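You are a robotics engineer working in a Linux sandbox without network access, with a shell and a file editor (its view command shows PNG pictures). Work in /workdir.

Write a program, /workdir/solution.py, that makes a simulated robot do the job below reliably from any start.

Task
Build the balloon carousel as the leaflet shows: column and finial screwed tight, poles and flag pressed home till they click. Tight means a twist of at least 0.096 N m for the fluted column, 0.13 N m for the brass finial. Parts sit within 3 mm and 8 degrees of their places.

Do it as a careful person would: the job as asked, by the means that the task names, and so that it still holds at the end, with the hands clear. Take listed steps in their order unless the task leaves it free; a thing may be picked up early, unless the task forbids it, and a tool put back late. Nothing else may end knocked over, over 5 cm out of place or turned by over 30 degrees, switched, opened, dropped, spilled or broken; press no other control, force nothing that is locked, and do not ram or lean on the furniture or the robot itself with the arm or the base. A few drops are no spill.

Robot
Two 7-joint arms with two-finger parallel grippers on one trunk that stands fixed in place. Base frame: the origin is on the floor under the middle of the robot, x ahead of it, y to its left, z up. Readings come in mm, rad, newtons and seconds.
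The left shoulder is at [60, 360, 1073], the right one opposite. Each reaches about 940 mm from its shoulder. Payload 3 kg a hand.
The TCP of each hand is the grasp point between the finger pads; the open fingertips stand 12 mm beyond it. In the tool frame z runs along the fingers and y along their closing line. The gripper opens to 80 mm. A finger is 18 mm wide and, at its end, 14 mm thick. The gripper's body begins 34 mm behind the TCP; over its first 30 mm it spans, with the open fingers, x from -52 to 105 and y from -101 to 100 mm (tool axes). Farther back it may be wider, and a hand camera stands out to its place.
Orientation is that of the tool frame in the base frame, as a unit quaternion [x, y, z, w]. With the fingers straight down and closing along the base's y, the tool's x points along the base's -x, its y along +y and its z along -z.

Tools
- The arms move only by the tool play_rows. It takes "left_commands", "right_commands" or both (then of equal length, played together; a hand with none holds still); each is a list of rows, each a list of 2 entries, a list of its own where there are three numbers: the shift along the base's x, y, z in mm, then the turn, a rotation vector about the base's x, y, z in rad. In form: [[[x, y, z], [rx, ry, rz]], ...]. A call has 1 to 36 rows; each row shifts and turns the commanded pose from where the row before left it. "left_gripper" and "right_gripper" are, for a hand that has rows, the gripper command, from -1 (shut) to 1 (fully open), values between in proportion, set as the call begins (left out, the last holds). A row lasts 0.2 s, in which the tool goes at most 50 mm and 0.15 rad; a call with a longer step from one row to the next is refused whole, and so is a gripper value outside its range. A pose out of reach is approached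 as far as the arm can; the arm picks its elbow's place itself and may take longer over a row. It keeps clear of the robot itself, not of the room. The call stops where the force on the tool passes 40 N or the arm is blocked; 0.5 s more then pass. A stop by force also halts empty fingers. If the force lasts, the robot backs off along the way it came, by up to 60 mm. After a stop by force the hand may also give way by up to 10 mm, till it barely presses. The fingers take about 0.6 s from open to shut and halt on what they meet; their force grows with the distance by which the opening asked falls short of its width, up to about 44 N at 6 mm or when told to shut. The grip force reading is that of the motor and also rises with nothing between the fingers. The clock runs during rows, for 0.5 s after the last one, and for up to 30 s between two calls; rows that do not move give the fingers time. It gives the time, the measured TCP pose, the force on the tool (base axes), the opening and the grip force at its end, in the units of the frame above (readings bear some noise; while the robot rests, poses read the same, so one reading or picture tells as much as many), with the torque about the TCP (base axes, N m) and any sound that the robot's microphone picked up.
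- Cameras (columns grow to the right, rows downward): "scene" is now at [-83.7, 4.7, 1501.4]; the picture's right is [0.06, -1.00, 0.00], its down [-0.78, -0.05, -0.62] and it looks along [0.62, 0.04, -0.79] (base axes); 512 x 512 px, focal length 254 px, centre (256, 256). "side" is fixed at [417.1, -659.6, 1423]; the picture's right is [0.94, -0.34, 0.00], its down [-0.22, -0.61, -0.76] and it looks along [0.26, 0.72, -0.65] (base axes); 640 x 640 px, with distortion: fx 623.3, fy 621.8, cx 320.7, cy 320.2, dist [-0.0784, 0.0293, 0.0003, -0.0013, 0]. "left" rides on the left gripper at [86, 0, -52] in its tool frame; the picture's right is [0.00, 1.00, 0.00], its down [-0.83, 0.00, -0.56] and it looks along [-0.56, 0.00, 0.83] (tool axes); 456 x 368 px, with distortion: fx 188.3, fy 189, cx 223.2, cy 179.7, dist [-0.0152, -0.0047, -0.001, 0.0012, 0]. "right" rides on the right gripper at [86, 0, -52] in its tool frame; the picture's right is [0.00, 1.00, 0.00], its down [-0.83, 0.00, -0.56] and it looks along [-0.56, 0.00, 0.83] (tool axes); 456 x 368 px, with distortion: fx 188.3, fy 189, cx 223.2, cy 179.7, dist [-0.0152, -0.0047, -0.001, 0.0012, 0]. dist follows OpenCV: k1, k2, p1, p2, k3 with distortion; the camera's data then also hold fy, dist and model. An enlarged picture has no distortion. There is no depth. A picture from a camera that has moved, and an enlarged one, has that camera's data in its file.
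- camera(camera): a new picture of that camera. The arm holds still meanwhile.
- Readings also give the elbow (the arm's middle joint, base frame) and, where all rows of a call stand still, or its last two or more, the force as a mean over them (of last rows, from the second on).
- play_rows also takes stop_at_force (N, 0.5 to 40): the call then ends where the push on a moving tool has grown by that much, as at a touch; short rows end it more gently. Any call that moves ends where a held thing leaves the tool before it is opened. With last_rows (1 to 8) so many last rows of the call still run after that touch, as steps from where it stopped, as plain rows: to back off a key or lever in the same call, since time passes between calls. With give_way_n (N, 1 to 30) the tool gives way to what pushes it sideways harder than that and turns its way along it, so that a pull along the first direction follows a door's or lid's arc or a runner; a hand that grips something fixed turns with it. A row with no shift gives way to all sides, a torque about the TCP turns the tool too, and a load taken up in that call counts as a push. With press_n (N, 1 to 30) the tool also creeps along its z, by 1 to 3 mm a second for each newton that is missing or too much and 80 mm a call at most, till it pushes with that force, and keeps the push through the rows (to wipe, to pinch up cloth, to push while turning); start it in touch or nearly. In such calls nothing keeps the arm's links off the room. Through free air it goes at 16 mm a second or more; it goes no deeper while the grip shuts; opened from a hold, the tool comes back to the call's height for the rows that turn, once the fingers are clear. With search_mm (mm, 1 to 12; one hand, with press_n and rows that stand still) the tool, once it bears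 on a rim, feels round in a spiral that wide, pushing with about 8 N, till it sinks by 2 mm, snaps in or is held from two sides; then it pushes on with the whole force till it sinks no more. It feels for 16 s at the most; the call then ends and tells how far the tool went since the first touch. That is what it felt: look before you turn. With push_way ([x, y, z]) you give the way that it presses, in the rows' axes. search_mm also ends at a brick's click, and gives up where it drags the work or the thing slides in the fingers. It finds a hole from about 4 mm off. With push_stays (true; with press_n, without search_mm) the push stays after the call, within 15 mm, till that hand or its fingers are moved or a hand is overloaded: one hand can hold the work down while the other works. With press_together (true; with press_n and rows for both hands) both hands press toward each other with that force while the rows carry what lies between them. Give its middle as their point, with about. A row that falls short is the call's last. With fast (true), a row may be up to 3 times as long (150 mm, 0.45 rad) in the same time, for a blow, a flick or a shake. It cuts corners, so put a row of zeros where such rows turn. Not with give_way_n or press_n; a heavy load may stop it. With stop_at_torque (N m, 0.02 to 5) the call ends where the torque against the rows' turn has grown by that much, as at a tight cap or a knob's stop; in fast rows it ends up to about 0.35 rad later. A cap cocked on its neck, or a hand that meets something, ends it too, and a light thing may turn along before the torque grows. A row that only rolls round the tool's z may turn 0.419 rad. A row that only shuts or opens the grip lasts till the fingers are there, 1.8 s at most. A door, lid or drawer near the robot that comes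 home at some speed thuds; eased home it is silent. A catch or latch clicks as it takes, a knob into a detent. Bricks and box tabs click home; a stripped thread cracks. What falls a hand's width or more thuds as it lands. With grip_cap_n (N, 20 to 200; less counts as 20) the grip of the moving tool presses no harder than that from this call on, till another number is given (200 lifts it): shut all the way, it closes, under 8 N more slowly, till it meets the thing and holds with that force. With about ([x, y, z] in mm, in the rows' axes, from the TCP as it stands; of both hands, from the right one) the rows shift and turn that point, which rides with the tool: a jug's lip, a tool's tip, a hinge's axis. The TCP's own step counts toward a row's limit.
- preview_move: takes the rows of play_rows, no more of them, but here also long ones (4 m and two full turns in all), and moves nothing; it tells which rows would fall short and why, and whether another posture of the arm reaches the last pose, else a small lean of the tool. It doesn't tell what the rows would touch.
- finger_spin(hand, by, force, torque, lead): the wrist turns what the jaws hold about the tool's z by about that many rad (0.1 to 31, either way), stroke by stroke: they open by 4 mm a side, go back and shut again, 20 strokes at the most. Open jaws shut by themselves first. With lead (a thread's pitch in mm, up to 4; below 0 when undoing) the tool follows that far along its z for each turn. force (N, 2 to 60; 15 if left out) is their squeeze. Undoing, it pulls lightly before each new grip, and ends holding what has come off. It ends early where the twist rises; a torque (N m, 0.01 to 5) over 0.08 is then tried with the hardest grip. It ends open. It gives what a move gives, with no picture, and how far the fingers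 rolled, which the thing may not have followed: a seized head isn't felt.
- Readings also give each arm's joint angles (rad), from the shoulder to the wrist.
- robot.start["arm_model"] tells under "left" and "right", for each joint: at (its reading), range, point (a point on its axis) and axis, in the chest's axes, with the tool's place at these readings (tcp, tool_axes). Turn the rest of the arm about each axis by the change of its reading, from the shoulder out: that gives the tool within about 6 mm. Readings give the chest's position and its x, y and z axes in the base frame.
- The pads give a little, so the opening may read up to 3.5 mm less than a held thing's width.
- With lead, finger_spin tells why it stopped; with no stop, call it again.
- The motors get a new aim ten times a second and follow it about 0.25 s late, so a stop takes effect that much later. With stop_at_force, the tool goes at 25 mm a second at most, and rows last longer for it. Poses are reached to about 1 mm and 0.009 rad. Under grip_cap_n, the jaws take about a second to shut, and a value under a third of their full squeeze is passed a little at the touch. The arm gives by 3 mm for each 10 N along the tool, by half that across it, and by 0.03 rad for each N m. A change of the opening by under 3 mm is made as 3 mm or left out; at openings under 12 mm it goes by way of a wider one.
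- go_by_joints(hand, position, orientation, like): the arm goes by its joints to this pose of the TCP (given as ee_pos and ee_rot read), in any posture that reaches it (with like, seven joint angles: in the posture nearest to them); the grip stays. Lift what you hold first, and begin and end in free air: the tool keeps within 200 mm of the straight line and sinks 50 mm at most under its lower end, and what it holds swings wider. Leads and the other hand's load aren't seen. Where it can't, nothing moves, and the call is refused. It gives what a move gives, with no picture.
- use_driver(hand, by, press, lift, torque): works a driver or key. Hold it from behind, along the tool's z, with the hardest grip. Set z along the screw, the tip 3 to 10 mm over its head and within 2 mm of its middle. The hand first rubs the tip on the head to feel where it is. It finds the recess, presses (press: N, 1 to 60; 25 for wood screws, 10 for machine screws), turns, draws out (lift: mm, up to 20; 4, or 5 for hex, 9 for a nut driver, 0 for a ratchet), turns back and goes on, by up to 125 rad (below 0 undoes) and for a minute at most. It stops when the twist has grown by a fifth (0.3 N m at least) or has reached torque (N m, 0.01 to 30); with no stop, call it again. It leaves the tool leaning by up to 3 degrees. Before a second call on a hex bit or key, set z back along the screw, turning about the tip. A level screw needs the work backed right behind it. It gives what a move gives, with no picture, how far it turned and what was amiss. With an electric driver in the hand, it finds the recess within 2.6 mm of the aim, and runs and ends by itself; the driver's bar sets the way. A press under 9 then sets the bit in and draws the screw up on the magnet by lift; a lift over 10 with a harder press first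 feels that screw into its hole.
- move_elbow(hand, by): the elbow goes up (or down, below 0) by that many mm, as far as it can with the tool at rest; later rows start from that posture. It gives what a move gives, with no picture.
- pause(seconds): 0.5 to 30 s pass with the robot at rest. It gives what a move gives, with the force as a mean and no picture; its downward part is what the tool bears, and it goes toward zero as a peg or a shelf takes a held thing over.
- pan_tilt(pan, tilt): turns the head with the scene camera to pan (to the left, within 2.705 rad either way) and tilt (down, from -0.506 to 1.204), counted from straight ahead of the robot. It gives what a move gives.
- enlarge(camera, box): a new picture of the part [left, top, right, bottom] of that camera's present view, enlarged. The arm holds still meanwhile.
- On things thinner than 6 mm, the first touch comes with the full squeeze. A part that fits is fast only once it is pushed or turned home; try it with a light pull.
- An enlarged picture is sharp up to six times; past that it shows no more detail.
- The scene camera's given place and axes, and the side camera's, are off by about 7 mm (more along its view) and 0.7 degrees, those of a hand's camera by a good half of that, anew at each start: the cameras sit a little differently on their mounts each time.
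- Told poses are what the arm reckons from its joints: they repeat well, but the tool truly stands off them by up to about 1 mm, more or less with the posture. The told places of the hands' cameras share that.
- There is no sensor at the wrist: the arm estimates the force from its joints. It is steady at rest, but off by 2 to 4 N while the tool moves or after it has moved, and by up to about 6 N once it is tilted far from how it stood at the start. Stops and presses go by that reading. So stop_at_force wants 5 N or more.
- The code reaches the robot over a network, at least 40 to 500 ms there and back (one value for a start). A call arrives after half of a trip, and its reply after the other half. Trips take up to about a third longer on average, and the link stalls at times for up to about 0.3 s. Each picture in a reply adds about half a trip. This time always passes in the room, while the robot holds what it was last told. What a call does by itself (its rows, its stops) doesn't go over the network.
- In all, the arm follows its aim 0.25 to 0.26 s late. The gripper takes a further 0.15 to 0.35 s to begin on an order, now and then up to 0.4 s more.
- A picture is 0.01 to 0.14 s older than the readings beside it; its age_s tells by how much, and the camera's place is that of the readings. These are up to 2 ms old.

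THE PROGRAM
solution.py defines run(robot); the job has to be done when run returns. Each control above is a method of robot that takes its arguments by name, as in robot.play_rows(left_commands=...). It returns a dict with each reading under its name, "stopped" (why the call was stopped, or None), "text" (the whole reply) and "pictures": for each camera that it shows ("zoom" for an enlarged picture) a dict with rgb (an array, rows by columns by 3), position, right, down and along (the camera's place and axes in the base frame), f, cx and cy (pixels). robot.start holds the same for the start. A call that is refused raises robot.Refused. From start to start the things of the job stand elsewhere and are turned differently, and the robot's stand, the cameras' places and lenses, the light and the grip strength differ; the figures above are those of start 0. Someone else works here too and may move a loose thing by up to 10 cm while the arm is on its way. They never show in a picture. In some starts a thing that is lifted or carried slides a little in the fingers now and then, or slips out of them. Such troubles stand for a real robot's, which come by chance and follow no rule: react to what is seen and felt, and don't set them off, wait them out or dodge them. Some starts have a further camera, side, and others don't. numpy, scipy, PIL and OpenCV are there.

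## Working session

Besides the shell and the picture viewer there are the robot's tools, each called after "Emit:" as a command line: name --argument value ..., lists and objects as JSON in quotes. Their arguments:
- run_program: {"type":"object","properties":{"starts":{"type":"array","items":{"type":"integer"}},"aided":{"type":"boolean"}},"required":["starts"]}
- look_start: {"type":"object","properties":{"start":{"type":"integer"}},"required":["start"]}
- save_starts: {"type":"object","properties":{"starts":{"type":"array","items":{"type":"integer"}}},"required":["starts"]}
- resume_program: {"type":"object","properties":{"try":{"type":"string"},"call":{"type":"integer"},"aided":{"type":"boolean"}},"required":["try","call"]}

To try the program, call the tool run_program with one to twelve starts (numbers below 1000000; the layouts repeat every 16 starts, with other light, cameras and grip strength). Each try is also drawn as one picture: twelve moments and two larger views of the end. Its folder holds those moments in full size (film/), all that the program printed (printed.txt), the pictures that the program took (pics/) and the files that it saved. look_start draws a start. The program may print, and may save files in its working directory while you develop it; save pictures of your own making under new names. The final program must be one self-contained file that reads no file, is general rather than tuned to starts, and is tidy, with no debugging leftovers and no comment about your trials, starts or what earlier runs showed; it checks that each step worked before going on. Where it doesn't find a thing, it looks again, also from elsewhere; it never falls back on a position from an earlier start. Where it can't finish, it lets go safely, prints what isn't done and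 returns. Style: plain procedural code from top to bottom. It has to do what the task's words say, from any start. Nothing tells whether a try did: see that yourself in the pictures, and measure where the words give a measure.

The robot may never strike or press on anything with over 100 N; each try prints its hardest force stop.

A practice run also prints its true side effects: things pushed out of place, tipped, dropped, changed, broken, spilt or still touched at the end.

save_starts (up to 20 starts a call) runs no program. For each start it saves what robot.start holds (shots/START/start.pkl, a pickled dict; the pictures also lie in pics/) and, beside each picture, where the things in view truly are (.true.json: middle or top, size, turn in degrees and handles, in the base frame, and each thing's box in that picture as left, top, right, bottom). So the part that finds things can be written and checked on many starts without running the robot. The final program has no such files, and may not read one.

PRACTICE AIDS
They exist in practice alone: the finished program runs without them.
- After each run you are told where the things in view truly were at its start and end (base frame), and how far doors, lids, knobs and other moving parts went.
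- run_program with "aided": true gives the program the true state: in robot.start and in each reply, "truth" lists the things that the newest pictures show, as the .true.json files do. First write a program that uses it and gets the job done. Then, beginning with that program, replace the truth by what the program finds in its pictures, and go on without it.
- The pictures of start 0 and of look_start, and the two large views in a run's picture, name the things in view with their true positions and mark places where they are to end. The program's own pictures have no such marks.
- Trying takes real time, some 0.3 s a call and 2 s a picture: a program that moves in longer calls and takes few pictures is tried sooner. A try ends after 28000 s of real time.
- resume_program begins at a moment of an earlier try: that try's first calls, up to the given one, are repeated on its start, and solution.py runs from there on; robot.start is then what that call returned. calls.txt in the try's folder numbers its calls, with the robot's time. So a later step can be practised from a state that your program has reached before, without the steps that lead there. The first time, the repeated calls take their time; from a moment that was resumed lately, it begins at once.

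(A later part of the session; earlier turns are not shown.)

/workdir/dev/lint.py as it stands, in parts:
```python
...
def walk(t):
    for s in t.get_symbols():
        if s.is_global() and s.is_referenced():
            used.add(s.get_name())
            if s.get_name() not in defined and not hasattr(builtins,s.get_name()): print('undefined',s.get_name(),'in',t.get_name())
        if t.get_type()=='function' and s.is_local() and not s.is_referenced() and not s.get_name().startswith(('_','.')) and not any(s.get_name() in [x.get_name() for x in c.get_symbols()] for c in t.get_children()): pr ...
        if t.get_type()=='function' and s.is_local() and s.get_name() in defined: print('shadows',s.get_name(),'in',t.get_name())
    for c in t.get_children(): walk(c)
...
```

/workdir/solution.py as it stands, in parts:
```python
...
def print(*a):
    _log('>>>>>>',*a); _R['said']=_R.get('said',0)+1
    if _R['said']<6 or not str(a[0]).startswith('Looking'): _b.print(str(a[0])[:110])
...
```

View /tmp/v.png

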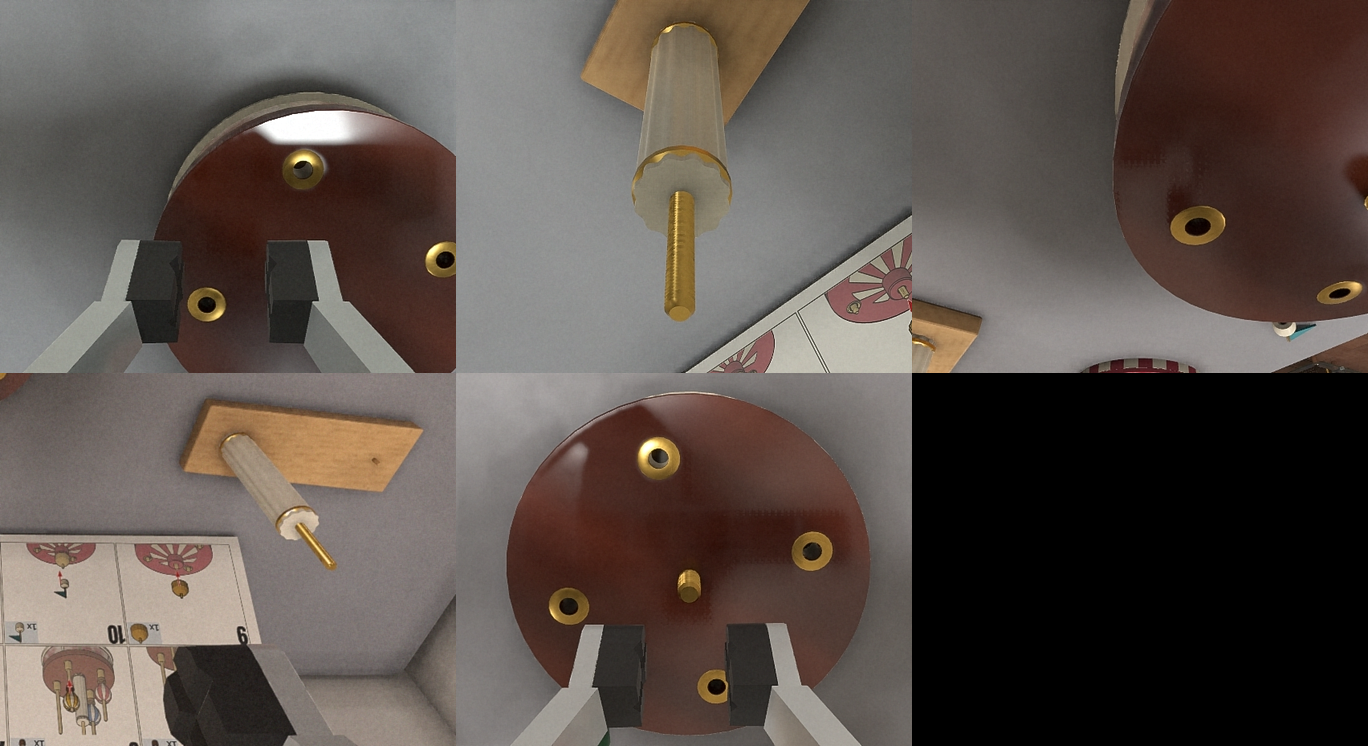

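```bash
cd /workdir; python3 dev/build.py; awk 'length>120' solution.py | wc -l; python3 -m pyflakes solution.py 2>&1 | head; python3 - <<'E'
import ast,re
s=open('solution.py').read(); t=ast.parse(s)
names=[]
for n in t.body:
    if isinstance(n,(ast.FunctionDef,ast.ClassDef)): names.append(n.name)
    elif isinstance(n,ast.Assign):
        for x in ast.walk(n.targets[0]):
            if isinstance(x,ast.Name): names.append(x.id)
print('unused',[n for n in names if len(re.findall(r'\b'+n+r'\b',s))<2])
print('dups',[n for n in set(names) if names.count(n)>1])
E
grep -n "open(\|pickle\|truth\|print(\|TODO\|debug\|trace" solution.py; cat src/a_head.py src/b_parts.py
```

```text
2322 lines
0
python3.13: No module named pyflakes
unused ['run']
dups []
2314:            print(f"Looking again: {trouble}.")
2321:            print(f"While drawing back: {trouble}.")
2322:    print("Not done: " + ", ".join(todo) if todo else "The carousel is built.")
"""Build the balloon carousel with two arms.

Lengths are in mm and angles in rad. A pose is a pair (place, axes), the axes
being the columns of a rotation matrix. A part's own frame has its origin at
its foot and its z along its axis.
"""
import re

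import cv2
import numpy as np
from scipy import ndimage
from scipy.optimize import least_squares
from scipy.spatial import cKDTree
from scipy.spatial.distance import cdist
from scipy.spatial.transform import Rotation
from scipy.stats import siegelslopes

HANDS = ("left", "right")
UP = np.array([0.0, 0.0, 1.0])
LEVEL = np.eye(3)
FINGERS_DOWN = np.diag([-1.0, 1.0, -1.0])
CAMERA_AT = np.array([86.3, 0.0, -52.0])
CAMERA_LEAN = 0.5972
CAMERA_AXES = Rotation.from_euler("zy", [np.pi / 2, -CAMERA_LEAN]).as_matrix()

state = {}  # the latest readings, and all that is known about the cameras and the room
arms = {}  # the joints of each arm
things = {}  # the poses of the parts by name, but for one that is in a hand
seats = {}  # the poses of the parts that are on the carousel, in the base's frame
load = {}  # the part that is in a hand: its name, the hand, its pose in the tool frame and how it was taken


class Setback(Exception):
    """A step did not go as it should have."""


class Missing(Setback):
    """A part was not found in a search of the whole table."""


# ---------------------------------------------------------------- geometry

def turn(vector):
    """Rotation matrices of rotation vectors."""
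    vector = np.asarray(vector, float)
    return Rotation.from_rotvec(vector.reshape(-1, 3)).as_matrix().reshape(vector.shape[:-1] + (3, 3))


def turn_vector(axes):
    """Rotation vectors of rotation matrices."""
    return Rotation.from_matrix(axes.reshape(-1, 3, 3)).as_rotvec().reshape(axes.shape[:-2] + (3,))


def about(axis, angle):
    """Rotation matrices about x, y or z (0, 1, 2)."""
    return turn(np.multiply.outer(angle, LEVEL[axis]))


def unit(vector):
    return vector / np.maximum(np.linalg.norm(vector, axis=-1, keepdims=True), 1e-9)


def place_points(pose, points):
    """Points given in a pose's frame, in the outer frame; the pose may be many poses."""
    return points @ np.swapaxes(pose[1], -1, -2) + pose[0][..., None, :]


def compose(outer, inner):
    return outer[0] + (outer[1] @ inner[0][..., None])[..., 0], outer[1] @ inner[1]


def invert(pose):
    back = np.swapaxes(pose[1], -1, -2)
    return -(back @ pose[0][..., None])[..., 0], back


def raised(pose, height):
    return pose[0] + height * UP, pose[1]


def heading(axes):
    """The direction of a frame's x, seen from above."""
    return np.arctan2(axes[..., 1, 0], axes[..., 0, 0])


def tilt(axes):
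    """The angle between a frame's z and the vertical."""
    return np.arccos(np.clip(axes[..., 2, 2], -1, 1))


def wrap(angle, period=2 * np.pi):
    return (angle + period / 2) % period - period / 2


def ring(radius, height, count, centre=(0, 0)):
    angle = (np.arange(count) + 0.5) * 2 * np.pi / count
    return np.stack([centre[0] + radius * np.cos(angle), centre[1] + radius * np.sin(angle),
                     np.full(count, float(height))], 1)


def on_axis(low, high, count):
    return np.outer(np.linspace(low, high, count), UP)


def grid(*ranges):
    return np.stack(np.meshgrid(*ranges, indexing="ij"), -1).reshape(-1, len(ranges)).astype(float)


# ---------------------------------------------------------------- the parts

BASE_TOP = 42.0
SOCKETS = np.array([[46.0, 0, 0], [0, 46.0, 0], [-46.0, 0, 0], [0, -46.0, 0]])
PENNANT = np.array([[1.2, 0, 23.0], [20.0, 0, 29.0], [1.2, 0, 35.0]])
BULB = np.concatenate([ring(9, 27, 6), ring(11, 35, 8), ring(7, 42, 6), ring(5, 34, 5)])

# profile: the outline as (radius, height, whether that corner shows as a line)
# circles: lines on flat faces as (x, y, height, radius, the way the face looks)
# marks:   (colour, points that show it, the share of them that should)
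# key:     the middle and the radius of the patch that shows the first mark's colour
SHAPES = {
    "base": dict(
        profile=[(0, 0, 0), (55, 0, 0), (55, 3.5, 0), (67.8, 3.5, 0), (67.8, 8, 0), (62, 8, 0), (62, 30, 0),
                 (66.4, 30, 0), (66.5, 42, 1), (4, 42, 0), (4, 52.8, 0), (2.8, 54, 0), (0, 54, 0)],
        circles=[(x, y, 42.4, r, 1) for x, y, _ in SOCKETS for r in (7.5, 3.2)],
        marks=[("mahogany", np.concatenate([ring(26, 42, 12), ring(59, 42, 16)]), 0.6),
               ("brass", np.concatenate([ring(5.4, 42.4, 4, at) for at in SOCKETS]), 0.5)],
        key=((0, 0, 42), 55)),
    "column": dict(
        profile=[(0, 0, 0), (11.7, 0, 0), (11.8, 3.3, 0), (12.3, 3.3, 1), (12.3, 5.6, 1), (11.8, 5.6, 0),
                 (11.8, 96.4, 0), (12.3, 96.4, 1), (12.3, 98.6, 1), (11.8, 98.6, 0), (11.7, 101.2, 0), (2.7, 101.2, 1),
                 (2.7, 138, 0), (2, 139, 0), (0, 139, 0)],
        circles=[],
        marks=[("brass", on_axis(108, 136, 8), 0.7), ("cream", on_axis(12, 75, 10), 0.7)],
        key=((0, 0, 120), 4)),
    "pole": dict(
        profile=[(0, 0, 0), (1.8, 0, 0), (2.9, 1.7, 0), (2.9, 11, 0), (6.1, 11, 0), (6.3, 28, 0), (5.3, 29.3, 0),
                 (2.9, 29.3, 0), (2.9, 119, 0), (1.3, 122, 0), (0, 122, 0)],
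        circles=[],
        marks=[("brass", np.concatenate([ring(4, 16, 4), ring(4, 26, 4)]), 0.7), ("brass", on_axis(36, 75, 8), 0.7),
               ("brass", on_axis(80, 119, 8), 0.7)],
        key=((0, 0, 21), 6)),
    "balloon": dict(
        profile=[(0, 0, 0), (6.1, 0, 0), (7.7, 8, 1), (5.5, 8, 0), (5.6, 12.9, 1), (13.5, 26.8, 0), (15.2, 33.5, 0),
                 (14.6, 40.6, 0), (11.4, 46.5, 0), (3.4, 50, 0), (0, 50, 0)],
        circles=[(0, 0, 50, 3.4, 1), (0, 0, 0, 4.2, -1)],
        marks=[("own", BULB, 0.25), ("cream", BULB, 0.25), ("tinted", ring(4, 4, 6), 0.5)],
        key=((0, 0, 35), 12)),
    "canopy": dict(
        profile=[(0, 0, 0), (59.8, 0, 0), (59.7, 11.8, 1), (38, 12, 1), (11.7, 25, 1), (11.9, 37, 1), (11, 38, 0),
                 (0, 38, 0)],
        circles=[(x, y, 12.1, r, 1) for x, y, _ in SOCKETS for r in (7, 3.75)] + [(0, 0, 38, 3.55, 1)],
        marks=[("red", ring(56, 12, 24), 0.7), ("cream", ring(30, 16, 23), 0.25),
               ("brass", np.concatenate([ring(5.5, 12, 4, at) for at in SOCKETS]), 0.4)],
        key=((0, 0, 12), 55)),
    "finial": dict(
        profile=[(0, 0, 0), (9.2, 0, 0), (12.1, 3, 0), (12.4, 12.5, 0), (11.4, 15.5, 0), (8.8, 19, 0), (6.2, 21, 0),
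                 (2, 21, 0), (2, 27.7, 0), (1.4, 29, 0), (0, 29, 0)],
        circles=[(0, 0, 0, 3.6, -1)],
        marks=[("brass", np.concatenate([ring(9, 5, 6), ring(9, 13, 6), on_axis(8, 26, 4)]), 0.75)],
        key=((0, 0, 10), 10)),
    "flag": dict(
        profile=[(0, 0, 0), (6.4, 0, 1), (6.95, 10, 1), (2.8, 14.4, 0), (1.2, 14.6, 0), (1.1, 36, 0), (0, 36, 0)],
        circles=[(0, 0, 0, 3.3, -1)],
        marks=[("teal", np.array([[3, 0, 25], [3, 0, 33], [6, 0, 29], [10, 0, 29], [15, 0, 29.0]]), 0.4),
               ("cream", np.concatenate([ring(5, 2, 5), ring(5, 9, 5)]), 0.5), ("tinted", on_axis(17, 33, 6), 0.3)],
        key=((7.5, 0, 29), 4)),
}
# what shows how a round part is turned about its axis: a colour, points that have it, and the way that they face
TELLTALES = dict(
    canopy=("brass", np.concatenate([ring(5.4, 12, 8, at) for at in SOCKETS]), 2),
    flag=("teal", np.array([(x, 0, 29 + z * (20 - x) / 4) for x in range(3, 19, 2) for z in (-1, 0, 1)]), 1))
LYING = dict(column=1.57, pole=1.6, balloon=1.35, finial=1.57, flag=1.68)  # a part's tilt when it has fallen over
# the tilts at which a round part may come to rest, and in how many directions to try each
RESTS = dict(balloon=((0.75, 8), (1.35, 30), (2.1, 12), (2.73, 10), (np.pi, 1)),
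             finial=((0.75, 8), (1.57, 30), (2.2, 16)))
STANDING, FALLEN, HEADLONG = range(3)
COLOURS = ("red", "blue", "yellow", "green")
POLES = tuple(f"pole {number}" for number in (1, 2, 3, 4))
BALLOONS = tuple(f"balloon {colour}" for colour in COLOURS)
SEARCH_ORDER = ("canopy", *BALLOONS, "column", *POLES, "finial", "flag")


def kind_of(name):
    return name.split()[0]


def length_of(kind):
    return SHAPES[kind]["profile"][-1][1]


def radius_of(kind):
    return max(corner[0] for corner in SHAPES[kind]["profile"])


def key_of(kind):
    return np.array(SHAPES[kind]["key"][0], float)


def marks_of(name):
    return [(colour.replace("own", name.split()[-1]), *rest) for colour, *rest in SHAPES[kind_of(name)]["marks"]]


def radius_at(kind, level):
    """A part's radius at levels along its axis; below zero beyond its ends."""
    radius, height, _ = np.array(SHAPES[kind]["profile"][1:-1], float).T
    return np.interp(level, height + 1e-6 * np.arange(len(height)), radius, left=-9, right=-9)


def stance(pose):
    """Whether a part stands, has fallen over or has its foot in the air."""
    return np.searchsorted([0.2, 2.0], tilt(pose[1]))


def lowest(kind, pose):
    """The height of a part's lowest point."""
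    radius, height, _ = np.array(SHAPES[kind]["profile"], float).T
    lean = tilt(pose[1])[..., None]
    return pose[0][..., 2] + (height * np.cos(lean) - radius * np.sin(lean)).min(-1)


def make_balls(kind):
    """A part as balls (x, y, z, radius) in its own frame."""
    if kind in ("base", "canopy"):
        levels = {"base": [(64, 4), (61, 20), (61, 38), (52, 38), (42, 38), (30, 38), (16, 38), (0.1, 50)],
                  "canopy": [(56, 4), (56, 8), (47, 8), (37, 9), (27, 13), (17, 18), (8, 27), (8, 34)]}[kind]
        centres = np.concatenate([ring(r, z, max(1, int(2 * np.pi * r / 7))) for r, z in levels])
        return np.column_stack([centres, np.full(len(centres), 4.0)])
    chain = {"column": [(z, 12) for z in range(12, 91, 6)] + [(z, 3) for z in range(103, 137, 3)],
             "pole": [(z, 3) for z in range(3, 120, 4)] + [(z, 6.5) for z in (17, 21, 25)],
             "balloon": [(7, 7), (15, 7), (24, 10.5), (34.5, 15.5)],
             "finial": [(10, 11), (27, 2)],
             "flag": [(7, 7)] + [(z, 1.5) for z in range(16, 36, 3)]}[kind]
    balls = [(0, 0, z, r) for z, r in chain]
    if kind in ("column", "finial"):
        for height in {"column": (3, 99), "finial": (5, 11)}[kind]:
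            balls += [(*centre, 3) for centre in ring(9.2, height, 10)]
    if kind == "flag":
        balls += [(*centre, 2) for centre in ring(4.4, 2, 8)]
        balls += [(x, 0, z, 1.5) for x, z in ((5, 26), (5, 32), (9, 27), (9, 31), (13, 29), (18, 29))]
    return np.array(balls, float)


BALLS = {kind: make_balls(kind) for kind in SHAPES}


def balls_at(kind, pose):
    centres = place_points(pose, BALLS[kind][:, :3])
    return np.concatenate([centres, np.broadcast_to(BALLS[kind][:, 3:], centres.shape[:-1] + (1,))], -1)
```

```bash
cd /workdir; sed -n 48,311p src/c_vision.py
```

```text
    return np.median(pixels[grey], 0)


def balanced(view, blur):
    return cv2.GaussianBlur((view["rgb"] / state["white"][view["hand"]]).astype(np.float32), (0, 0), blur)


def colour_mask(view, colour):
    """The pixels of a view that have a named colour."""
    if "colours" not in view:
        hue, strength, light = cv2.split(cv2.cvtColor(balanced(view, 0.7), cv2.COLOR_RGB2HSV))
        hue = (hue + 60) % 360 - 60

        def having(low, high, least, most=1.1):
            return (hue > low) & (hue < high) & (strength > least) & (strength < most)

        view["colours"] = dict(
            table=(strength < 0.05) & (light > 0.3), cream=having(15, 75, 0.055, 0.3) & (light > 0.35),
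            red=having(-16, 5, 0.3), mahogany=having(5, 18, 0.2), wood=having(27, 36, 0.4, 0.68),
            brass=having(24, 52, 0.58) | having(37, 52, 0.48), yellow=having(38, 52, 0.47),
            green=having(108, 150, 0.22), teal=having(160, 198, 0.2), blue=having(207, 236, 0.25),
            tinted=strength > 0.3)
    return view["colours"][colour]


def gradients(view):
    """Slopes of the picture's three colours along its rows and columns, in units of its grain."""
    if "slopes" not in view:
        image = np.log(balanced(view, 1.0) + 0.2)
        slopes = [cv2.Sobel(image, cv2.CV_32F, *order, ksize=3) / 8 for order in ((1, 0), (0, 1))]
        grain = np.percentile(np.sqrt((slopes[0] ** 2 + slopes[1] ** 2).sum(2)), 30)
        view["slopes"] = [slope / (0.012 + 2 * grain) for slope in slopes]
    return view["slopes"]


def edge_strength(right, down, normal):
    """How much of an edge with this normal the slopes show."""
    across = right * normal[..., :1] + down * normal[..., 1:]
    along = right * normal[..., 1:] - down * normal[..., :1]
    return np.maximum(np.sqrt((across ** 2).sum(-1)) - 1.2 * np.sqrt((along ** 2).sum(-1)), 0)


def edge_maps(view):
    """For each pixel and twelve directions, how surely an edge runs there."""
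    if "edges" not in view:
        right, down = gradients(view)
        xx, xy, yy = (right * right).sum(2), (right * down).sum(2), (down * down).sum(2)
        maps = []
        for angle in np.arange(12) * np.pi / 12:
            c, s = float(np.cos(angle)), float(np.sin(angle))
            across = np.abs(c * c * xx + 2 * c * s * xy + s * s * yy)
            strength = np.maximum(np.sqrt(across) - 1.5 * np.sqrt(np.abs(xx + yy - across)), 0)
            maps.append((255 * strength / (strength + 1)).astype(np.uint8))
        view["edges"] = np.stack(maps, 2)
    return view["edges"]


# ---------------------------------------------------------------- what a part looks like

def outline(kind, eye, spacing):
    """Points and directions of the lines that a part shows to an eye, all in the part's frame."""
    shape = SHAPES[kind]
    radius, height, drawn = np.array(shape["profile"], float).T
    step_r, step_z = np.diff(radius), np.diff(height)
    distance, bearing = np.hypot(eye[0], eye[1]), np.arctan2(eye[1], eye[0])
    points, ways = [], []

    def add_line(start, end):
        count = int(round(np.linalg.norm(end - start) / spacing))
        share = (np.arange(count)[:, None] + 0.5) / max(count, 1)
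        points.append(start + share * (end - start))
        ways.append(np.tile(unit(end - start), (count, 1)))

    def add_circle(x, y, z, r, keep):
        rim = ring(r, z, max(12, int(2 * np.pi * r / min(spacing, 0.6 * r))))
        rim = rim[keep(rim[:, :2] @ eye[:2] / r)]
        points.append(rim + [x, y, 0])
        ways.append(np.cross(UP, rim) / r)

    def faces_eye(i, toward):
        return step_z[i] * (toward - radius[i]) - step_r[i] * (eye[2] - height[i]) > 0

    for i in range(1, len(radius) - 1):
        convex = step_r[i - 1] * step_z[i] - step_z[i - 1] * step_r[i] > 0

        def shows(toward):
            below, above = faces_eye(i - 1, toward), faces_eye(i, toward)
            return ((below != above) & convex) | (below & above & bool(drawn[i]))

        add_circle(0, 0, height[i], radius[i], shows)
        if step_z[i] > 0:
            cosine = (radius[i] + step_r[i] / step_z[i] * (eye[2] - height[i])) / max(distance, 1e-6)
            for side in (-1, 1) if abs(cosine) < 1 else ():
                angle = bearing + side * np.arccos(cosine)
                out = np.array([np.cos(angle), np.sin(angle), 0])
                add_line(radius[i] * out + height[i] * UP, radius[i + 1] * out + height[i + 1] * UP)
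    for x, y, z, r, way in shape["circles"]:
        if way * (eye[2] - z) > 0.25 * np.linalg.norm(eye):
            add_circle(x, y, z, r, lambda toward: np.ones(len(toward), bool))
    if kind == "flag":
        add_line(PENNANT[0], PENNANT[1])
        add_line(PENNANT[1], PENNANT[2])
    points, ways = np.concatenate(points), np.concatenate(ways)
    free = ~behind_solid(kind, eye, points, -0.3)
    return points[free], ways[free]


def behind_solid(kind, eye, points, margin):
    """Which points a part hides from an eye, all in the part's frame."""
    rays = eye - points
    flat = np.maximum((rays[:, :2] ** 2).sum(1), 1e-6)
    nearest = -(points[:, :2] * rays[:, :2]).sum(1) / flat
    half = (radius_of(kind) + 1) / np.sqrt(flat)
    ends = np.sort((np.array([0, length_of(kind)]) - points[:, 2:]) / (rays[:, 2:] + 1e-9), 1)
    first = np.clip(np.maximum(nearest - half, ends[:, 0]), 0.6 / np.linalg.norm(rays, axis=1), 1)
    last = np.clip(np.minimum(nearest + half, ends[:, 1]), first, 1)
    shares = np.concatenate([np.linspace(first, last, 20, axis=1), np.clip(nearest, first, last)[:, None]], 1)
    path = points[:, None] + shares[..., None] * rays[:, None]
    return (np.hypot(path[..., 0], path[..., 1]) < radius_at(kind, path[..., 2]) + margin).any(1)


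def hand_boxes(opening):
    """The hand as boxes in the tool frame, each as its lowest and its highest corner."""
    gap = opening / 2
    boxes = [((-9, gap, -10), (9, gap + 14, 12)), ((-10.5, gap + 3, -34), (10.5, gap + 27, -10))]
    boxes += [((a[0], -b[1], a[2]), (b[0], -a[1], b[2])) for a, b in boxes]
    boxes += [((-20, -102, -60), (20, 102, -34)), ((-31, -102, -100), (31, 102, -52)),
              ((-53, -30, -84), (-20, 30, -45)), ((20, -9, -92), (90, 9, -58)), ((76, -14, -82), (114, 14, -44))]
    return np.array(boxes, float)


def behind_fingers(tool, opening, eye, points):
    """Which points the hand hides from its own camera."""
    start, rays = (eye - tool[0]) @ tool[1], (points - eye) @ tool[1]
    boxes = hand_boxes(opening)[:5] + [[-1, -0.8, -1], [1, 0.8, 1]]
    shares = (boxes - start) / (rays[..., None, None, :] + 1e-9)
    enter, leave = shares.min(-2).max(-1), shares.max(-2).min(-1)
    return ((enter < leave) & (enter < 1) & (leave > 0)).any(-1)


def visible(view, points, skip=()):
    """Which points neither the hand, a board nor another known part hides."""
    eye = camera_pose(view)[0]
    free = ~behind_fingers(view["tool"], view["opening"], eye, points) & (points[:, 2] > ground(points) - 2)
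    rays = unit(points - eye)
    for name, (place, axes) in things.items():
        kind = kind_of(name)
        middle = place + axes[:, 2] * length_of(kind) / 2 - eye
        bound = np.hypot(length_of(kind) / 2, radius_of(kind))
        near = free & (middle @ middle - (rays @ middle) ** 2 < bound ** 2)
        if name not in skip and near.any():
            margin = -0.3 if kind in ("base", "canopy") else 0.5
            free[near] = ~behind_solid(kind, (eye - place) @ axes, (points[near] - place) @ axes, margin)
    return free


def seen_edges(view, kind, pose, skip):
    """The edges that a part at a pose would show in a view: points, pixels, normals and pixels per mm."""
    eye = (camera_pose(view)[0] - pose[0]) @ pose[1]
    spacing = {"base": 2.5, "canopy": 2.5, "column": 1.6, "pole": 1.5, "balloon": 1.1}.get(kind, 0.7)
    points, ways = outline(kind, eye, min(spacing, 4 * np.linalg.norm(eye - key_of(kind)) / view["f"]))
    points, ways = place_points(pose, points), ways @ pose[1].T
    pixels, depth = project(view, points)
    along = unit(project(view, points + 0.1 * ways)[0] - pixels)
    keep = in_frame(view, pixels)
    keep[keep] = visible(view, points[keep], skip)
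    return points[keep], pixels[keep], along[keep][:, ::-1] * [1, -1], view["f"] / depth[keep]


def match_edges(view, kind, pose, skip, reach):
    """Each expected edge point with the nearest edge in the picture, looked for within a reach."""
    points, pixels, normals, scale = seen_edges(view, kind, pose, skip)
    if len(points) < 8:
        return None
    span = max(2.0, reach * float(scale.mean()))
    steps = np.arange(-int(span) - 2, int(span) + 3)
    spots = (pixels[:, None] + steps[:, None] * normals[:, None]).astype(np.float32)
    right, down = [cv2.remap(slope, spots, None, cv2.INTER_LINEAR) for slope in gradients(view)]
    strength = edge_strength(right, down, normals[:, None])
    before, at, after = strength[:, :-2], strength[:, 1:-1], strength[:, 2:]
    sure = at ** 2 / (at ** 2 + 1) * ((at >= before) & (at > after))
    best = (np.arange(len(points)), (sure * np.sqrt(at) ** 0.5 * np.exp(-(steps[1:-1] / span) ** 2)).argmax(1))
    bend = np.minimum(before[best] - 2 * at[best] + after[best], -1e-6)
    miss = steps[1:-1][best[1]] + np.clip((before[best] - after[best]) / (2 * bend), -0.5, 0.5)
    return dict(view=view, points=points, normals=normals, scale=scale, sure=sure[best], miss=miss / scale,
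                aim=(pixels * normals).sum(1) + miss, grain=np.hypot(0.5 / scale, 0.15))


def surety(finding):
    """A finding is a pose and how sure it is."""
    return finding[1]


def slide(views, kind, pose, skip, ways, reach):
    """Shift a pose along two directions to where its edges best meet the pictures'; also tell how well they do."""
    step = reach / 14
    shifts = grid(*[np.arange(-14, 15) * step] * 2) @ ways
    total, count = np.zeros(len(shifts)), 20
    for view in views:
        points, _, normals, scale = seen_edges(view, kind, pose, skip)
        if len(points) >= 8:
            size = 2 * int(0.5 * step * scale.mean()) + 1
            layer = np.rint(np.arctan2(normals[:, 1], normals[:, 0]) * 12 / np.pi).astype(int) % 12
            pixels = np.rint(project(view, points + shifts[:, None])[0]).astype(int)
            pixels = np.clip(pixels, 0, np.array(view["rgb"].shape[1::-1]) - 1)
            low, high = pixels.min((0, 1)), pixels.max((0, 1)) + 1
            maps = cv2.dilate(edge_maps(view)[low[1]:high[1], low[0]:high[0]], np.ones((size, size), np.uint8))
            total += maps[pixels[..., 1] - low[1], pixels[..., 0] - low[0], layer].sum(1) / 255
            count += len(points)
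    total = total / count - 0.02 * np.linalg.norm(shifts, axis=1) / reach
    return (pose[0] + shifts[total.argmax()], pose[1]), total.max()


def spin(views, kind, pose):
    """Turn a part about its own axis to where the pictures show its telltale colour, if they show it at all."""
    colour, points, face = TELLTALES[kind]
    angles = np.linspace(-1, 1, 181) * (np.pi / 4 if kind == "canopy" else np.pi)
    poses, score = (pose[0], pose[1] @ about(2, angles)), -0.03 * np.abs(angles)
    for view in views:
        share = lookup(colour_mask(view, colour), project(view, place_points(poses, points))[0]).mean(-1)
        if share.max() > 0.4:
            score += (share - 0.3) * (0.15 + np.abs(poses[1][..., face] @ unit(camera_pose(view)[0] - pose[0])))
    return pose[0], poses[1][score.argmax()]


def fit(views, kind, pose, skip, spread, frame=LEVEL, pivot=None, reaches=(2.5, 1.5, 1.0, 0.6, 0.4), riders=()):
    """Fit a part's edges, and those of any parts that ride on it, to the pictures' edges.

    The spread tells how far the part may shift along and turn about the axes of a frame, at a pivot on its own axis.
    Returns the pose and the share of its edges that the pictures bear out.
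    """
    if kind in TELLTALES:
        pose = spin(views, kind, pose)
    middle = UP * (key_of(kind) if pivot is None else pivot)
    place, axes = pose[0] + pose[1] @ middle, pose[1]
    stiffness = np.diag(1 / np.asarray(spread, float) ** 2)
    moved, support = np.zeros(6), 0.0
    for reach in reaches:
        now = (place - axes @ middle, axes)
        bodies = [(kind, now, skip)] + [(kind_of(name), compose(now, seat), [name]) for name, seat in riders]
        found = [match_edges(view, *body, reach) for view in views for body in bodies]
        found = [match for match in found if match]
        if not found:
            return pose, 0.0
        slopes = []
        for match in found:
            eye, camera = camera_pose(match["view"])
            seen = (match["points"] - eye) @ camera
            normal = match["normals"]
            pull = np.column_stack([normal, -(normal * seen[:, :2]).sum(1) / seen[:, 2]]) @ camera.T
            slopes.append(np.concatenate([pull @ frame, np.cross(match["points"] - place, pull) @ frame], 1))
        slopes = np.concatenate(slopes)
        miss, sure, grain = [np.concatenate([match[key] for match in found]) for key in ("miss", "sure", "grain")]
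        change = np.zeros(6)
        for width in (0.8 * reach, 0.5 * reach, 0.3 * reach, 0.3 * reach):
            left = miss - slopes @ change
            weight = sure / (1 + left ** 2 / (width ** 2 + grain ** 2)) ** 2 / grain ** 2 * 25 * len(found) / len(miss)
            change = np.linalg.solve((slopes.T * weight) @ slopes + stiffness,
                                     (slopes.T * weight) @ miss - stiffness @ moved)
        support = float(np.mean(sure * np.exp(-((miss - slopes @ change) / (2.5 * grain)) ** 2)))
        moved += change
        place, axes = place + frame @ change[:3], turn(frame @ change[3:]) @ axes
    return (place - axes @ middle, axes), support
```

```bash
cd /workdir; sed -n '1,33p;56,117p;140,213p;238,287p' src/d_find.py; sed -n 1,220p src/e_arms.py
```

```text
# ---------------------------------------------------------------- the room

SMALL_BOARD, LARGE_BOARD, HOLE_FLOOR, PEG_TOP = 14.0, 18.0, 7.0, 36.0  # heights over the table
CELL = 4.0
MAP_X, MAP_Y = np.arange(400, 1080, CELL), np.arange(-640, 720, CELL)


def on_map(layer, points):
    return lookup(layer, (points[..., 1::-1] - [MAP_Y[0], MAP_X[0]]) / CELL)


def ground(points):
    """The height of the table, or of a board on it, under points."""
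    return state["table"] + on_map(state["boards"], points)


def share_seen(views, colour, points, blur=0.0):
    """Of the views that show each point, the share in which it has a colour; and how many do show it."""
    hits, seen = np.zeros(points.shape[:-1]), np.zeros(points.shape[:-1])
    for view in views:
        pixels, depth = project(view, points)
        inside = in_frame(view, pixels)
        inside[inside] = depth[inside] < lookup(view["sight"], pixels[inside])
        if inside.any():
            size = max(0.3, blur * view["f"] / float(np.median(depth[inside])))
            mask = cv2.GaussianBlur(colour_mask(view, colour).astype(np.float32), (0, 0), size)
            hits += lookup(mask, pixels) * inside
            seen += inside
    return hits / (seen + 0.3), seen



def map_room(views):
    """Find the table's front edge, the wall at its left end and the leaflets that stand at its back."""
    cells, bare, _ = table_cells(views)
    labels = ndimage.label(ndimage.uniform_filter(bare, 5) > 0.35)[0]
    top = labels == 1 + np.bincount(labels.ravel())[1:].argmax()
    front = MAP_X[int(np.median(top.argmax(0)[top.any(0)]))]
    end = max(MAP_Y[-1 - int(np.median(top[:, ::-1].argmax(1)[top.any(1)]))], arms["left"]["point"][0, 1] + 66)
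    back, sheet = np.full(len(MAP_Y), MAP_X[-1]), [np.zeros((0, 3))]
    covered = (bare < 0.2) & (cells[..., 0] > front + 320) & (cells[..., 1] < end)
    labels, count = ndimage.label(ndimage.binary_opening(covered, np.ones((8, 8))))
    for label in range(1, count + 1):
        blob = labels == label
        deep = blob.sum(0) > 15
        if deep.sum() > 25:
            slope, level = siegelslopes(MAP_X[blob.argmax(0)[deep]], MAP_Y[deep])
            line = level + slope * MAP_Y - CELL
            under = ndimage.binary_dilation(deep & (MAP_X[blob.argmax(0)] < line + 40), iterations=2)
            back[under] = line[under]
            feet = np.column_stack([line + 9, MAP_Y, np.full(len(line), state["table"])])[under][::3]
            sheet.append((feet[:, None] + np.outer(np.arange(0, 320, 13), [0.5, 0, 0.87])).reshape(-1, 3))
    sheet = np.concatenate(sheet)
    state.update(front=front, wall=end + 4, back=back, sheet=np.column_stack([sheet, np.full(len(sheet), 9.0)]))


def board_corners(views, cells, height):
    """The corners of a board that covers some cells: it shows wood both at its foot and at its top."""
    low, high = cells.min(0) - 10, cells.max(0) + 10
    rows, columns = np.arange(low[0], high[0]), np.arange(low[1], high[1])
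    fine = grid(rows, columns, [state["table"]]).reshape(len(rows), len(columns), 3)
    wood = np.minimum(*(share_seen(views, "wood", fine + level * UP)[0] for level in (1, height - 2)))
    solid = ndimage.binary_opening(wood > 0.5, np.ones((9, 9)))
    return cv2.boxPoints(cv2.minAreaRect((fine[solid] if solid.any() else cells)[:, :2].astype(np.float32)))


def map_table(views):
    """Find the boards, and what else lies on the table besides the known parts."""
    cells, bare, seen = table_cells(views)
    within = (cells[..., 0] > state["front"]) & (cells[..., 0] < state["back"]) & (cells[..., 1] < state["wall"] - 8)
    wood = (share_seen(views, "wood", cells + SMALL_BOARD * UP)[0] > 0.35) & within
    wood = ndimage.binary_opening(ndimage.binary_closing(wood, np.ones((5, 5))), np.ones((5, 5)))
    labels, count = ndimage.label(wood)
    boards, rims = np.zeros(wood.shape), [np.zeros((0, 4))]
    for patch in (cells[labels == label] for label in range(1, count + 1)):
        height = LARGE_BOARD if len(patch) * CELL ** 2 > 16000 else SMALL_BOARD
        corners, inside = board_corners(views, patch, height), np.ones(wood.shape, bool)
        for start, end in zip(corners, np.roll(corners, -1, 0)):
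            inward = unit(corners.mean(0) - (start + end) / 2)
            inside &= (cells[..., :2] - start) @ inward > 1
            edge = np.linspace(start, end, 3 + int(np.linalg.norm(end - start) / 3))[1:-1] + 1.5 * inward
            rims.append(np.column_stack([edge, np.tile([state["table"] + height - 2, 2.5], (len(edge), 1))]))
        boards[inside] = height
    low = within & (bare < 0.1) & (seen > 0) & ~ndimage.binary_dilation(boards > 0, iterations=7)
    for name, pose in things.items():
        low &= cKDTree(balls_at(kind_of(name), pose)[:, :2]).query(cells[..., :2])[0] > 35
    low = ndimage.binary_dilation(ndimage.binary_opening(low, np.ones((3, 3))), iterations=2)
    state.update(boards=boards, around_boards=ndimage.maximum_filter(boards, 7), rims=np.concatenate(rims),
                 heights=np.maximum(boards, 55.0 * low))


# ---------------------------------------------------------------- finding parts

def drop_of(name, pose):
    """How far a part at a pose, or at many, is above the nearest thing that it could rest on."""
    kind = kind_of(name)
    above = lowest(kind, pose) - state["table"]
    core = place_points(pose, on_axis(0, length_of(kind), 3))
    middle = core[..., 1, :]
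    levels = [on_map(state["boards"], core).min(-1), on_map(state["around_boards"], core[..., :2, :]).max(-1)]
    if kind == "pole":
        levels = [np.where(tilt(pose[1]) < 0.3, HOLE_FLOOR, level) for level in levels]
    for wide in things.keys() & {"base", "canopy"} - {name}:
        over = np.linalg.norm((middle - things[wide][0])[..., :2], axis=-1) < radius_of(wide)
        levels.append(np.where(over, things[wide][0][2] + key_of(wide)[2] - state["table"], levels[0]))
    drops = above[..., None] - np.stack(levels, -1)
    return np.take_along_axis(drops, np.abs(drops).argmin(-1)[..., None], -1)[..., 0] * (state["table"] > 0)


def attitudes(kind, count, dice):
    """Ways in which a part may stand, lie or lean, drawn at random."""
    if kind == "base":
        lean = np.zeros(count)
    elif kind == "canopy":
        lean = dice.uniform(0, 0.6, count) * (dice.random(count) < 0.3)
    else:
        way = dice.random(count)
        lying = dice.normal(LYING[kind], 0.08, count)
        leaning = np.minimum(dice.uniform(0, 4 if kind in RESTS else 2, count), np.pi)
        lean = np.where(way < 0.15, 0, np.where(way < (0.6 if kind in RESTS else 0.75), lying, leaning))
    roll = dice.uniform(0, 2 * np.pi, count)
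    if kind == "flag":
        roll = np.where(lean > 1.3, dice.choice([-1.57, 1.57], count) + dice.normal(0, 0.35, count), roll)
    return about(2, dice.uniform(0, 2 * np.pi, count)) @ about(1, lean) @ about(2, roll)


def guesses(views, name, spots):
    """Likely poses of a part by its colours, the best first; its key patch is sought among the given spots."""
    kind = kind_of(name)
    key, size = key_of(kind), SHAPES[kind]["key"][1]
    colour, _, enough = marks_of(name)[0]
    spots = spots[share_seen(views, colour, spots, 0.5 * size)[0] > 0.5 * enough]
    spots = spots[~inside_others(spots, [name])]
    if not len(spots):
        return []
    dice = np.random.default_rng(len(spots))
    count = 40000 if kind in ("pole", "column", "flag") else 8000
    keys, axes = spots[dice.integers(len(spots), size=count)], attitudes(kind, count, dice)
    long = length_of(kind) > 100
    for jitter in (4, 3, 2, 1.5, 1, 0):
        pose = (keys - axes @ key, axes)
        core = place_points(pose, on_axis(0.1 * length_of(kind), 0.9 * length_of(kind), 5))
        score = (1 - inside_others(core, [name]).mean(-1)) / (1 + (drop_of(name, pose) / (7 + 2 * jitter)) ** 4)
        score *= np.where(tilt(axes) < 0.15, 1, 0.9)
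        score[score > 0.3] *= colour_score(views, name, (pose[0][score > 0.3], axes[score > 0.3]), 0.8 + 0.4 * jitter)
        best = []
        while len(best) < 12 and score.max() > 0.3:
            best.append(score.argmax())
            same = np.linalg.norm(keys - keys[best[-1]], axis=1) < max(14, size)
            if long or kind == "flag":
                same = np.linalg.norm(np.cross(keys - keys[best[-1]], axes[best[-1], :, 2]), axis=1) < 14
                same &= axes[:, :, 2] @ axes[best[-1], :, 2] > 0.9
            score[same] = -np.abs(score[same])
        if not jitter or not best:
            return [(pose[0][i], axes[i]) for i in best if -score[i] > 0.5]
        best = np.repeat(best, 250)
        shake = dice.normal(size=(len(best), 7)) * dice.random((len(best), 1)) * jitter
        shake[::250] = 0
        keys = keys[best] + shake[:, :3] + axes[best, :, 2] * shake[:, 6:] * (3 if long else 0)
        swing = {"base": [0, 0, 0.08], "canopy": [0.015, 0.015, 0.08], "flag": [0.08] * 3}.get(kind, [0.015] * 3)
        axes = turn(shake[:, 3:6] * swing) @ axes[best]


def views_of(views, place):
    return [view for view in views if in_frame(view, project(view, place)[0], 12)]


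        found.append((pose, support * 0.8))
        pose = slide(views, kind, raised(pose, -drop_of(name, pose)), skip, LEVEL[:2], 5)[0]
        pose, support = fit(views, kind, pose, skip, [4, 4, 0.4, 0.03, 0.03, 0.1], pivot=0.35 * length_of(kind))
        found.append((pose, support * 0.92))
    return max(found, key=surety)


def search(views, name, spots):
    """The pose at which the pictures best show a part, and how sure that is."""
    mark_sight(views, name)
    best = (None, 0.0)
    for guess in guesses(views, name, spots)[:8]:
        pose, support = settle_pose(views, name, guess)
        sure = support * min(1.0, float(colour_score(views, name, pose)))
        best = (pose, sure) if sure > best[1] else best
        if sure > 0.5:
            break
    return best


def spots_for(name):
    """Places where a part's key patch may be: over the table, and over the carousel."""
    spots = grid(np.arange(state["front"], 1000, 4), np.arange(-600, state["wall"], 4),
                 state["table"] + np.arange(4, 150 if name == "column" else 64, 6))
    return np.concatenate([spots, things["base"][0] + grid(*[np.arange(-68, 69, 4)] * 2, np.arange(64, 200, 6))])


def set_base(pose):
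    """Note the base's pose; the parts on it go along."""
    things["base"] = pose
    things.update({name: compose(pose, seat) for name, seat in seats.items()})


def top_piece():
    """The widest part that shows from above, the base or the canopy on it, and its seat."""
    return ("canopy", seats["canopy"]) if "canopy" in seats else ("base", (np.zeros(3), LEVEL))


def base_turn(views, most):
    """By what angle, up to some, the base has to be turned for the pictures to show the carousel's colours."""
    angles = np.arange(-most, most, 0.02)
    bases = (np.tile(things["base"][0], (len(angles), 1)), about(2, angles) @ things["base"][1])
    mark_sight(views, skip=seats.keys() & {*POLES, *BALLOONS})
    score = -0.1 * np.abs(angles)
    for name, seat in [("base", (np.zeros(3), LEVEL)), *seats.items()]:
        for colour, points, _ in marks_of(name):
            score += share_seen(views, colour, place_points(compose(bases, seat), points), 1.0)[0].mean(-1)
    return angles[score.argmax()]




# ---------------------------------------------------------------- the arms

ELBOW_IN = np.array([-0.2, 0.2, 1, 0, 0, 0, 0])  # a change of the joints that swings an arm away from the wall


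def other(hand):
    return HANDS[1 - HANDS.index(hand)]


def sense_of(hand):
    """1 for the right arm, and -1 for the left, which is its mirror image."""
    return np.sign(arms[hand]["axis"][0, 2])


def toward_shoulder(hand, places):
    return unit((arms[hand]["point"][0] - places) * [1, 1, 0])


def read_arms(start):
    chest = (np.array(start["chest position"]), np.array(start["chest axes"]).T)
    for hand in HANDS:
        model = {key: np.array(value, float) for key, value in start["arm_model"][hand].items()}
        arms[hand] = dict(at=model["at"], range=model["range"], point=place_points(chest, model["point"]),
                          axis=unit(model["axis"] @ chest[1].T),
                          tool=compose(chest, (model["tcp"], turn(turn_vector(model["tool_axes"].T)))))


def arm_chain(hand, joints):
    """For many sets of joint angles: the tool's poses, and a point on each joint's axis and that axis."""
    arm = arms[hand]
    link, points, axes = (np.zeros((len(joints), 3)), np.tile(LEVEL, (len(joints), 1, 1))), [], []
    for point, axis, angle in zip(arm["point"], arm["axis"], (joints - arm["at"]).T):
        points.append(link[0] + link[1] @ point)
        axes.append(link[1] @ axis)
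        turned = link[1] @ turn(np.outer(angle, axis))
        link = (points[-1] - turned @ point, turned)
    return compose(link, arm["tool"]), np.stack(points, 1), np.stack(axes, 1)


def solve_joints(hand, poses, joints):
    """Joint angles that reach the poses, sought from the given ones with the elbow's swivel kept; and which do."""
    low, high = arms[hand]["range"].T + [[0.08], [-0.08]]
    low[3], low[6], high[6] = 0.6, low[6] + 0.14, high[6] - 0.14
    joints, active = joints.copy(), np.arange(len(joints))
    for _ in range(25):
        tool, points, axes = arm_chain(hand, joints[active])
        miss = np.concatenate([(poses[0][active] - tool[0]) / 300,
                               turn_vector(poses[1][active] @ tool[1].transpose(0, 2, 1))], 1)
        slopes = np.concatenate([np.cross(axes, tool[0][:, None] - points) / 300, axes], 2)
        slopes[:, 2] = 0
        damped = slopes.transpose(0, 2, 1) @ slopes + 1e-3 * np.eye(6)
        step = (slopes @ np.linalg.solve(damped, miss[..., None]))[..., 0]
        joints[active] += step / np.maximum(1, np.abs(step[:, :6]).max(1, keepdims=True) / 0.4)
        joints[:, :6] = np.clip(joints[:, :6], low[:6], high[:6])
        active = active[np.abs(miss).max(1) > 1e-3]
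        if not len(active):
            break
    middle = (low[6] + high[6]) / 2
    joints[:, 6] = wrap(joints[:, 6] - middle) + middle
    reached = (joints[:, 6] > low[6]) & (joints[:, 6] < high[6])
    reached[active] = False
    return joints, reached


def arm_balls(hand, joints):
    """An arm from its shoulder to its flange as balls, for many postures."""
    tool, points, axes = arm_chain(hand, joints)
    shoulder, upper, elbow, wrist = (points[:, joint] for joint in (0, 2, 3, 5))
    hinge, side, fingers = axes[:, 3], axes[:, 5] * sense_of(hand), tool[1][:, :, 2]
    back = axes[:, 4] * np.sign((axes[:, 4] * (elbow - wrist)).sum(1, keepdims=True))
    balls = [(shoulder + 0.7 * (upper - shoulder), 65), (elbow + 52 * hinge, 65), (elbow - 52 * hinge, 65),
             (wrist + 330 * back, 62), (wrist + 260 * back, 60), (wrist + 180 * back + 45 * side, 50),
             (wrist + 95 * back + 75 * side, 48), (wrist + 80 * side, 56), (wrist - 5 * side, 54),
             (tool[0] - 245 * fingers, 50), (tool[0] - 200 * fingers, 50), (tool[0] - 140 * fingers, 52)]
    return np.stack([np.column_stack([centre, np.full(len(centre), radius)]) for centre, radius in balls], 1)


def obstacles(hand, near, reach, skip):
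    """The parts, the leaflets, the boards' rims and the other arm as balls, as far as they are near some places."""
    balls = [known_balls(skip), state["sheet"], state["rims"]]
    if other(hand) not in skip:
        gripper = np.array([[0, -65, -65], [0, 0, -65], [0, 65, -65], [85, 0, -65], [0, 0, -15]])
        balls.append(np.column_stack([place_points(tool_pose(other(hand)), gripper), np.full(len(gripper), 68)]))
        balls.append(arm_balls(other(hand), joints_of(other(hand))[None])[0] + [0, 0, 0, 15])
    balls = np.concatenate(balls)
    return balls[cKDTree(near.reshape(-1, 3)).query(balls[:, :3])[0] < reach + balls[:, 3]]


def ball_gap(balls, others):
    """For each set of balls, the least gap to other balls and to the wall."""
    gap = state["wall"] - (balls[..., 1] + balls[..., 3]).max(1)
    for ball in balls.transpose(1, 0, 2) if len(others) else ():
        gap = np.minimum(gap, (cdist(ball[:, :3], others[:, :3]) - others[:, 3]).min(1) - ball[:, 3])
    return gap


def box_gap(tool, opening, balls):
    """For many poses of the tool, the least gap between the hand and some balls."""
    local, gap = ((balls[:, :3] - tool[0][:, None]) @ tool[1]).astype(np.float32), np.full(len(tool[0]), np.inf)
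    for low, high in hand_boxes(opening).astype(np.float32) if len(balls) else ():
        outside = local - np.clip(local, low, high)
        gap = np.minimum(gap, (np.sqrt(np.einsum("nmi,nmi->nm", outside, outside)) - balls[:, 3]).min(1))
    return gap


def hand_gap(hand, tool, opening, skip=()):
    """For many poses of the tool, the least gap between the hand and anything else."""
    corners = place_points(tool, np.concatenate([grid(*zip(low, high)) for low, high in hand_boxes(opening)]))
    over = corners[..., 2] - state["table"] - on_map(state["heights"], corners)
    gap = np.minimum(2 * over.min(1), state["wall"] - corners[..., 1].max(1))
    return np.minimum(gap, box_gap(tool, opening, obstacles(hand, tool[0], 185, skip)))


def arm_gap(hand, joints, skip=()):
    """For many postures, the least gap between the arm and anything else, less a margin."""
    balls = arm_balls(hand, joints)
    over = (balls[..., 2] - balls[..., 3]).min(1) - state["table"] - 30
    return np.minimum(ball_gap(balls, obstacles(hand, balls[..., :3], 110, skip)), over) - 6


def load_gap(hand, tool):
    """For many poses of the tool, the least gap between the part that it holds and anything else."""
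    balls = balls_at(kind_of(load["name"]), compose(tool, load["pose"]))
    over = balls[..., 2] - balls[..., 3] - state["table"] - on_map(state["heights"], balls[..., :3])
    return np.minimum(ball_gap(balls, obstacles(hand, balls[..., :3], 50, [])), over.min(1))


def rank_postures(hand, tool, opening, skip=(), least=2.0):
    """For many poses of the tool, the best posture of the arm and its cost, which is infinite where there is none."""
    gap = hand_gap(hand, tool, opening, skip)
    shoulder = arms[hand]["point"][0]
    free = np.flatnonzero((gap > least) & (np.linalg.norm(tool[0] - shoulder, axis=1) < 1000))
    best, costs = np.zeros((len(gap), 7)), np.full(len(gap), np.inf)
    for swivel in (0.0, -0.5, 0.5, -1.0) if len(free) else ():
        seeds = np.tile([0, 0.5, swivel, 1.7, 0, 1.0, 0], (len(free), 1))
        bearing = np.arctan2(*(tool[0][free] - shoulder)[:, 1::-1].T)
        seeds[:, 0] = bearing * sense_of(hand) - 0.7 * swivel
        joints, reached = solve_joints(hand, (tool[0][free], tool[1][free]), seeds)
        room = np.minimum(arm_gap(hand, joints, skip), 40)
        slack = np.abs(joints[..., None] - arms[hand]["range"]).min((1, 2))
        cost = (0.3 * abs(swivel) + 5 / np.maximum(room, 0.1) + 5 / np.minimum(gap[free], 25)
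                + 3 * np.maximum(0.5 - slack, 0) + 3 * np.maximum(0.9 - joints[:, 3], 0)
                + 5 * np.maximum(0.4 - joints[:, 5], 0) + 0.3 * np.maximum(np.abs(joints[:, 4]) - 1, 0)
                + np.abs(joints - joints_of(hand)) @ [0, 0, 0.2, 0, 0, 0, 0.04])
        better = reached & (room > 0) & (cost < costs[free])
        best[free[better]], costs[free[better]] = joints[better], cost[better]
    return best, costs


def rank_descents(hand, tool, hover, opening, skip):
    """For many poses of the tool, the posture from which to come straight down on each, and its cost."""
    joints, costs = rank_postures(hand, tool, opening, skip)
    good = np.flatnonzero(np.isfinite(costs))
    if len(good):
        low, hover = (tool[0][good], tool[1][good]), np.broadcast_to(hover, costs.shape)[good, None]
        above, clear = solve_joints(hand, raised(low, hover), joints[good])
        clear &= (arm_gap(hand, above, skip) > 0) & (np.abs(above - joints[good]).max(1) < 0.8)
        for share in np.arange(1, 7) / 6:
            clear &= hand_gap(hand, raised(low, share * hover), opening, skip) > 2
        joints[good], costs[good[~clear]] = above, np.inf
    return joints, costs


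def whim(costs):
    """Chance costs that grow with each setback, so that a choice that failed is not made again and again."""
    return state["doubt"] * state["dice"].random(len(costs))


def cheapest(costs, count):
    return [choice for choice in np.argsort(costs)[:count] if np.isfinite(costs[choice])]


def between(start, end):
    """Postures on the straight way between two, at short steps."""
    return np.linspace(start, end, 2 + int(np.abs((end - start) * [1, 1, 1, 1, 0.5, 0.5, 0.3]).max() / 0.012))


def route(hand, goal):
    """Postures that lead up, across and down again to a goal without touching anything; None if there are none."""
    def gaps(joints):
        tool = arm_chain(hand, joints)[0]
        gap = hand_gap(hand, tool, opening_of(hand))
        return np.minimum(gap, load_gap(hand, tool)) if holds(hand) else gap

    def clear(path, margin):
        return all(arm_gap(hand, part).min() > min(margin / 2 + 2, arm_room) and gaps(part).min() > margin
                   for part in (path[::5], path))

    arm_room = arm_gap(hand, np.array([joints_of(hand), goal])).min() - 1
    lifts = np.array([0, 20, 45, 75, 110, 150, 200, 260])
    ladders = []
    for end in (joints_of(hand), goal):
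        ends = np.tile(end, (len(lifts), 1))
        place, axes = arm_chain(hand, ends)[0]
        inward = toward_shoulder(hand, place) * np.maximum(lifts - 110, 0)[:, None] * 0.5
        rungs = solve_joints(hand, (place + np.outer(lifts, UP) + inward, axes), ends)[0]
        rungs[:, 6] = end[6] + wrap(rungs[:, 6] - end[6])
        gap = gaps(rungs)
        usable = np.logical_and.accumulate((gap > min(gap[0] - 3, 5)) & (arm_gap(hand, rungs) > min(arm_room, 3)))
        ladders.append(list(zip(lifts[usable], rungs[usable])))
    ways = sorted(((up + down + 500 * bend, start, end, bend) for up, start in ladders[0] for down, end in ladders[1]
                   for bend in (0, 0.3, 0.6, 1.0)), key=lambda way: way[0])
    for margin in (18, 8, 3):
        for _, start, end, bend in ways:
            way = [start, (start + end) / 2 + bend * ELBOW_IN, end] if bend else [start, end]
            path = np.concatenate([between(*leg) for leg in zip(way, way[1:])])[::2]
            place = arm_chain(hand, path)[0][0]
            high = np.linalg.norm((place[0] - place[-1])[:2]) < 70 or place[:, 2].min() > state["table"] + 185
            if (high or holds(hand) or margin < 8) and clear(path, margin):
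                return [joints_of(hand), *way, goal]
    return None


# ---------------------------------------------------------------- moving

STILL = [[0.0, 0.0, 0.0], [0.0, 0.0, 0.0]]
```

```bash
cd /workdir; cp solution.py /tmp/solution_056.py; md5sum solution.py
```

```text
c396cc3cf99e17aec2af401496001359  solution.py
```

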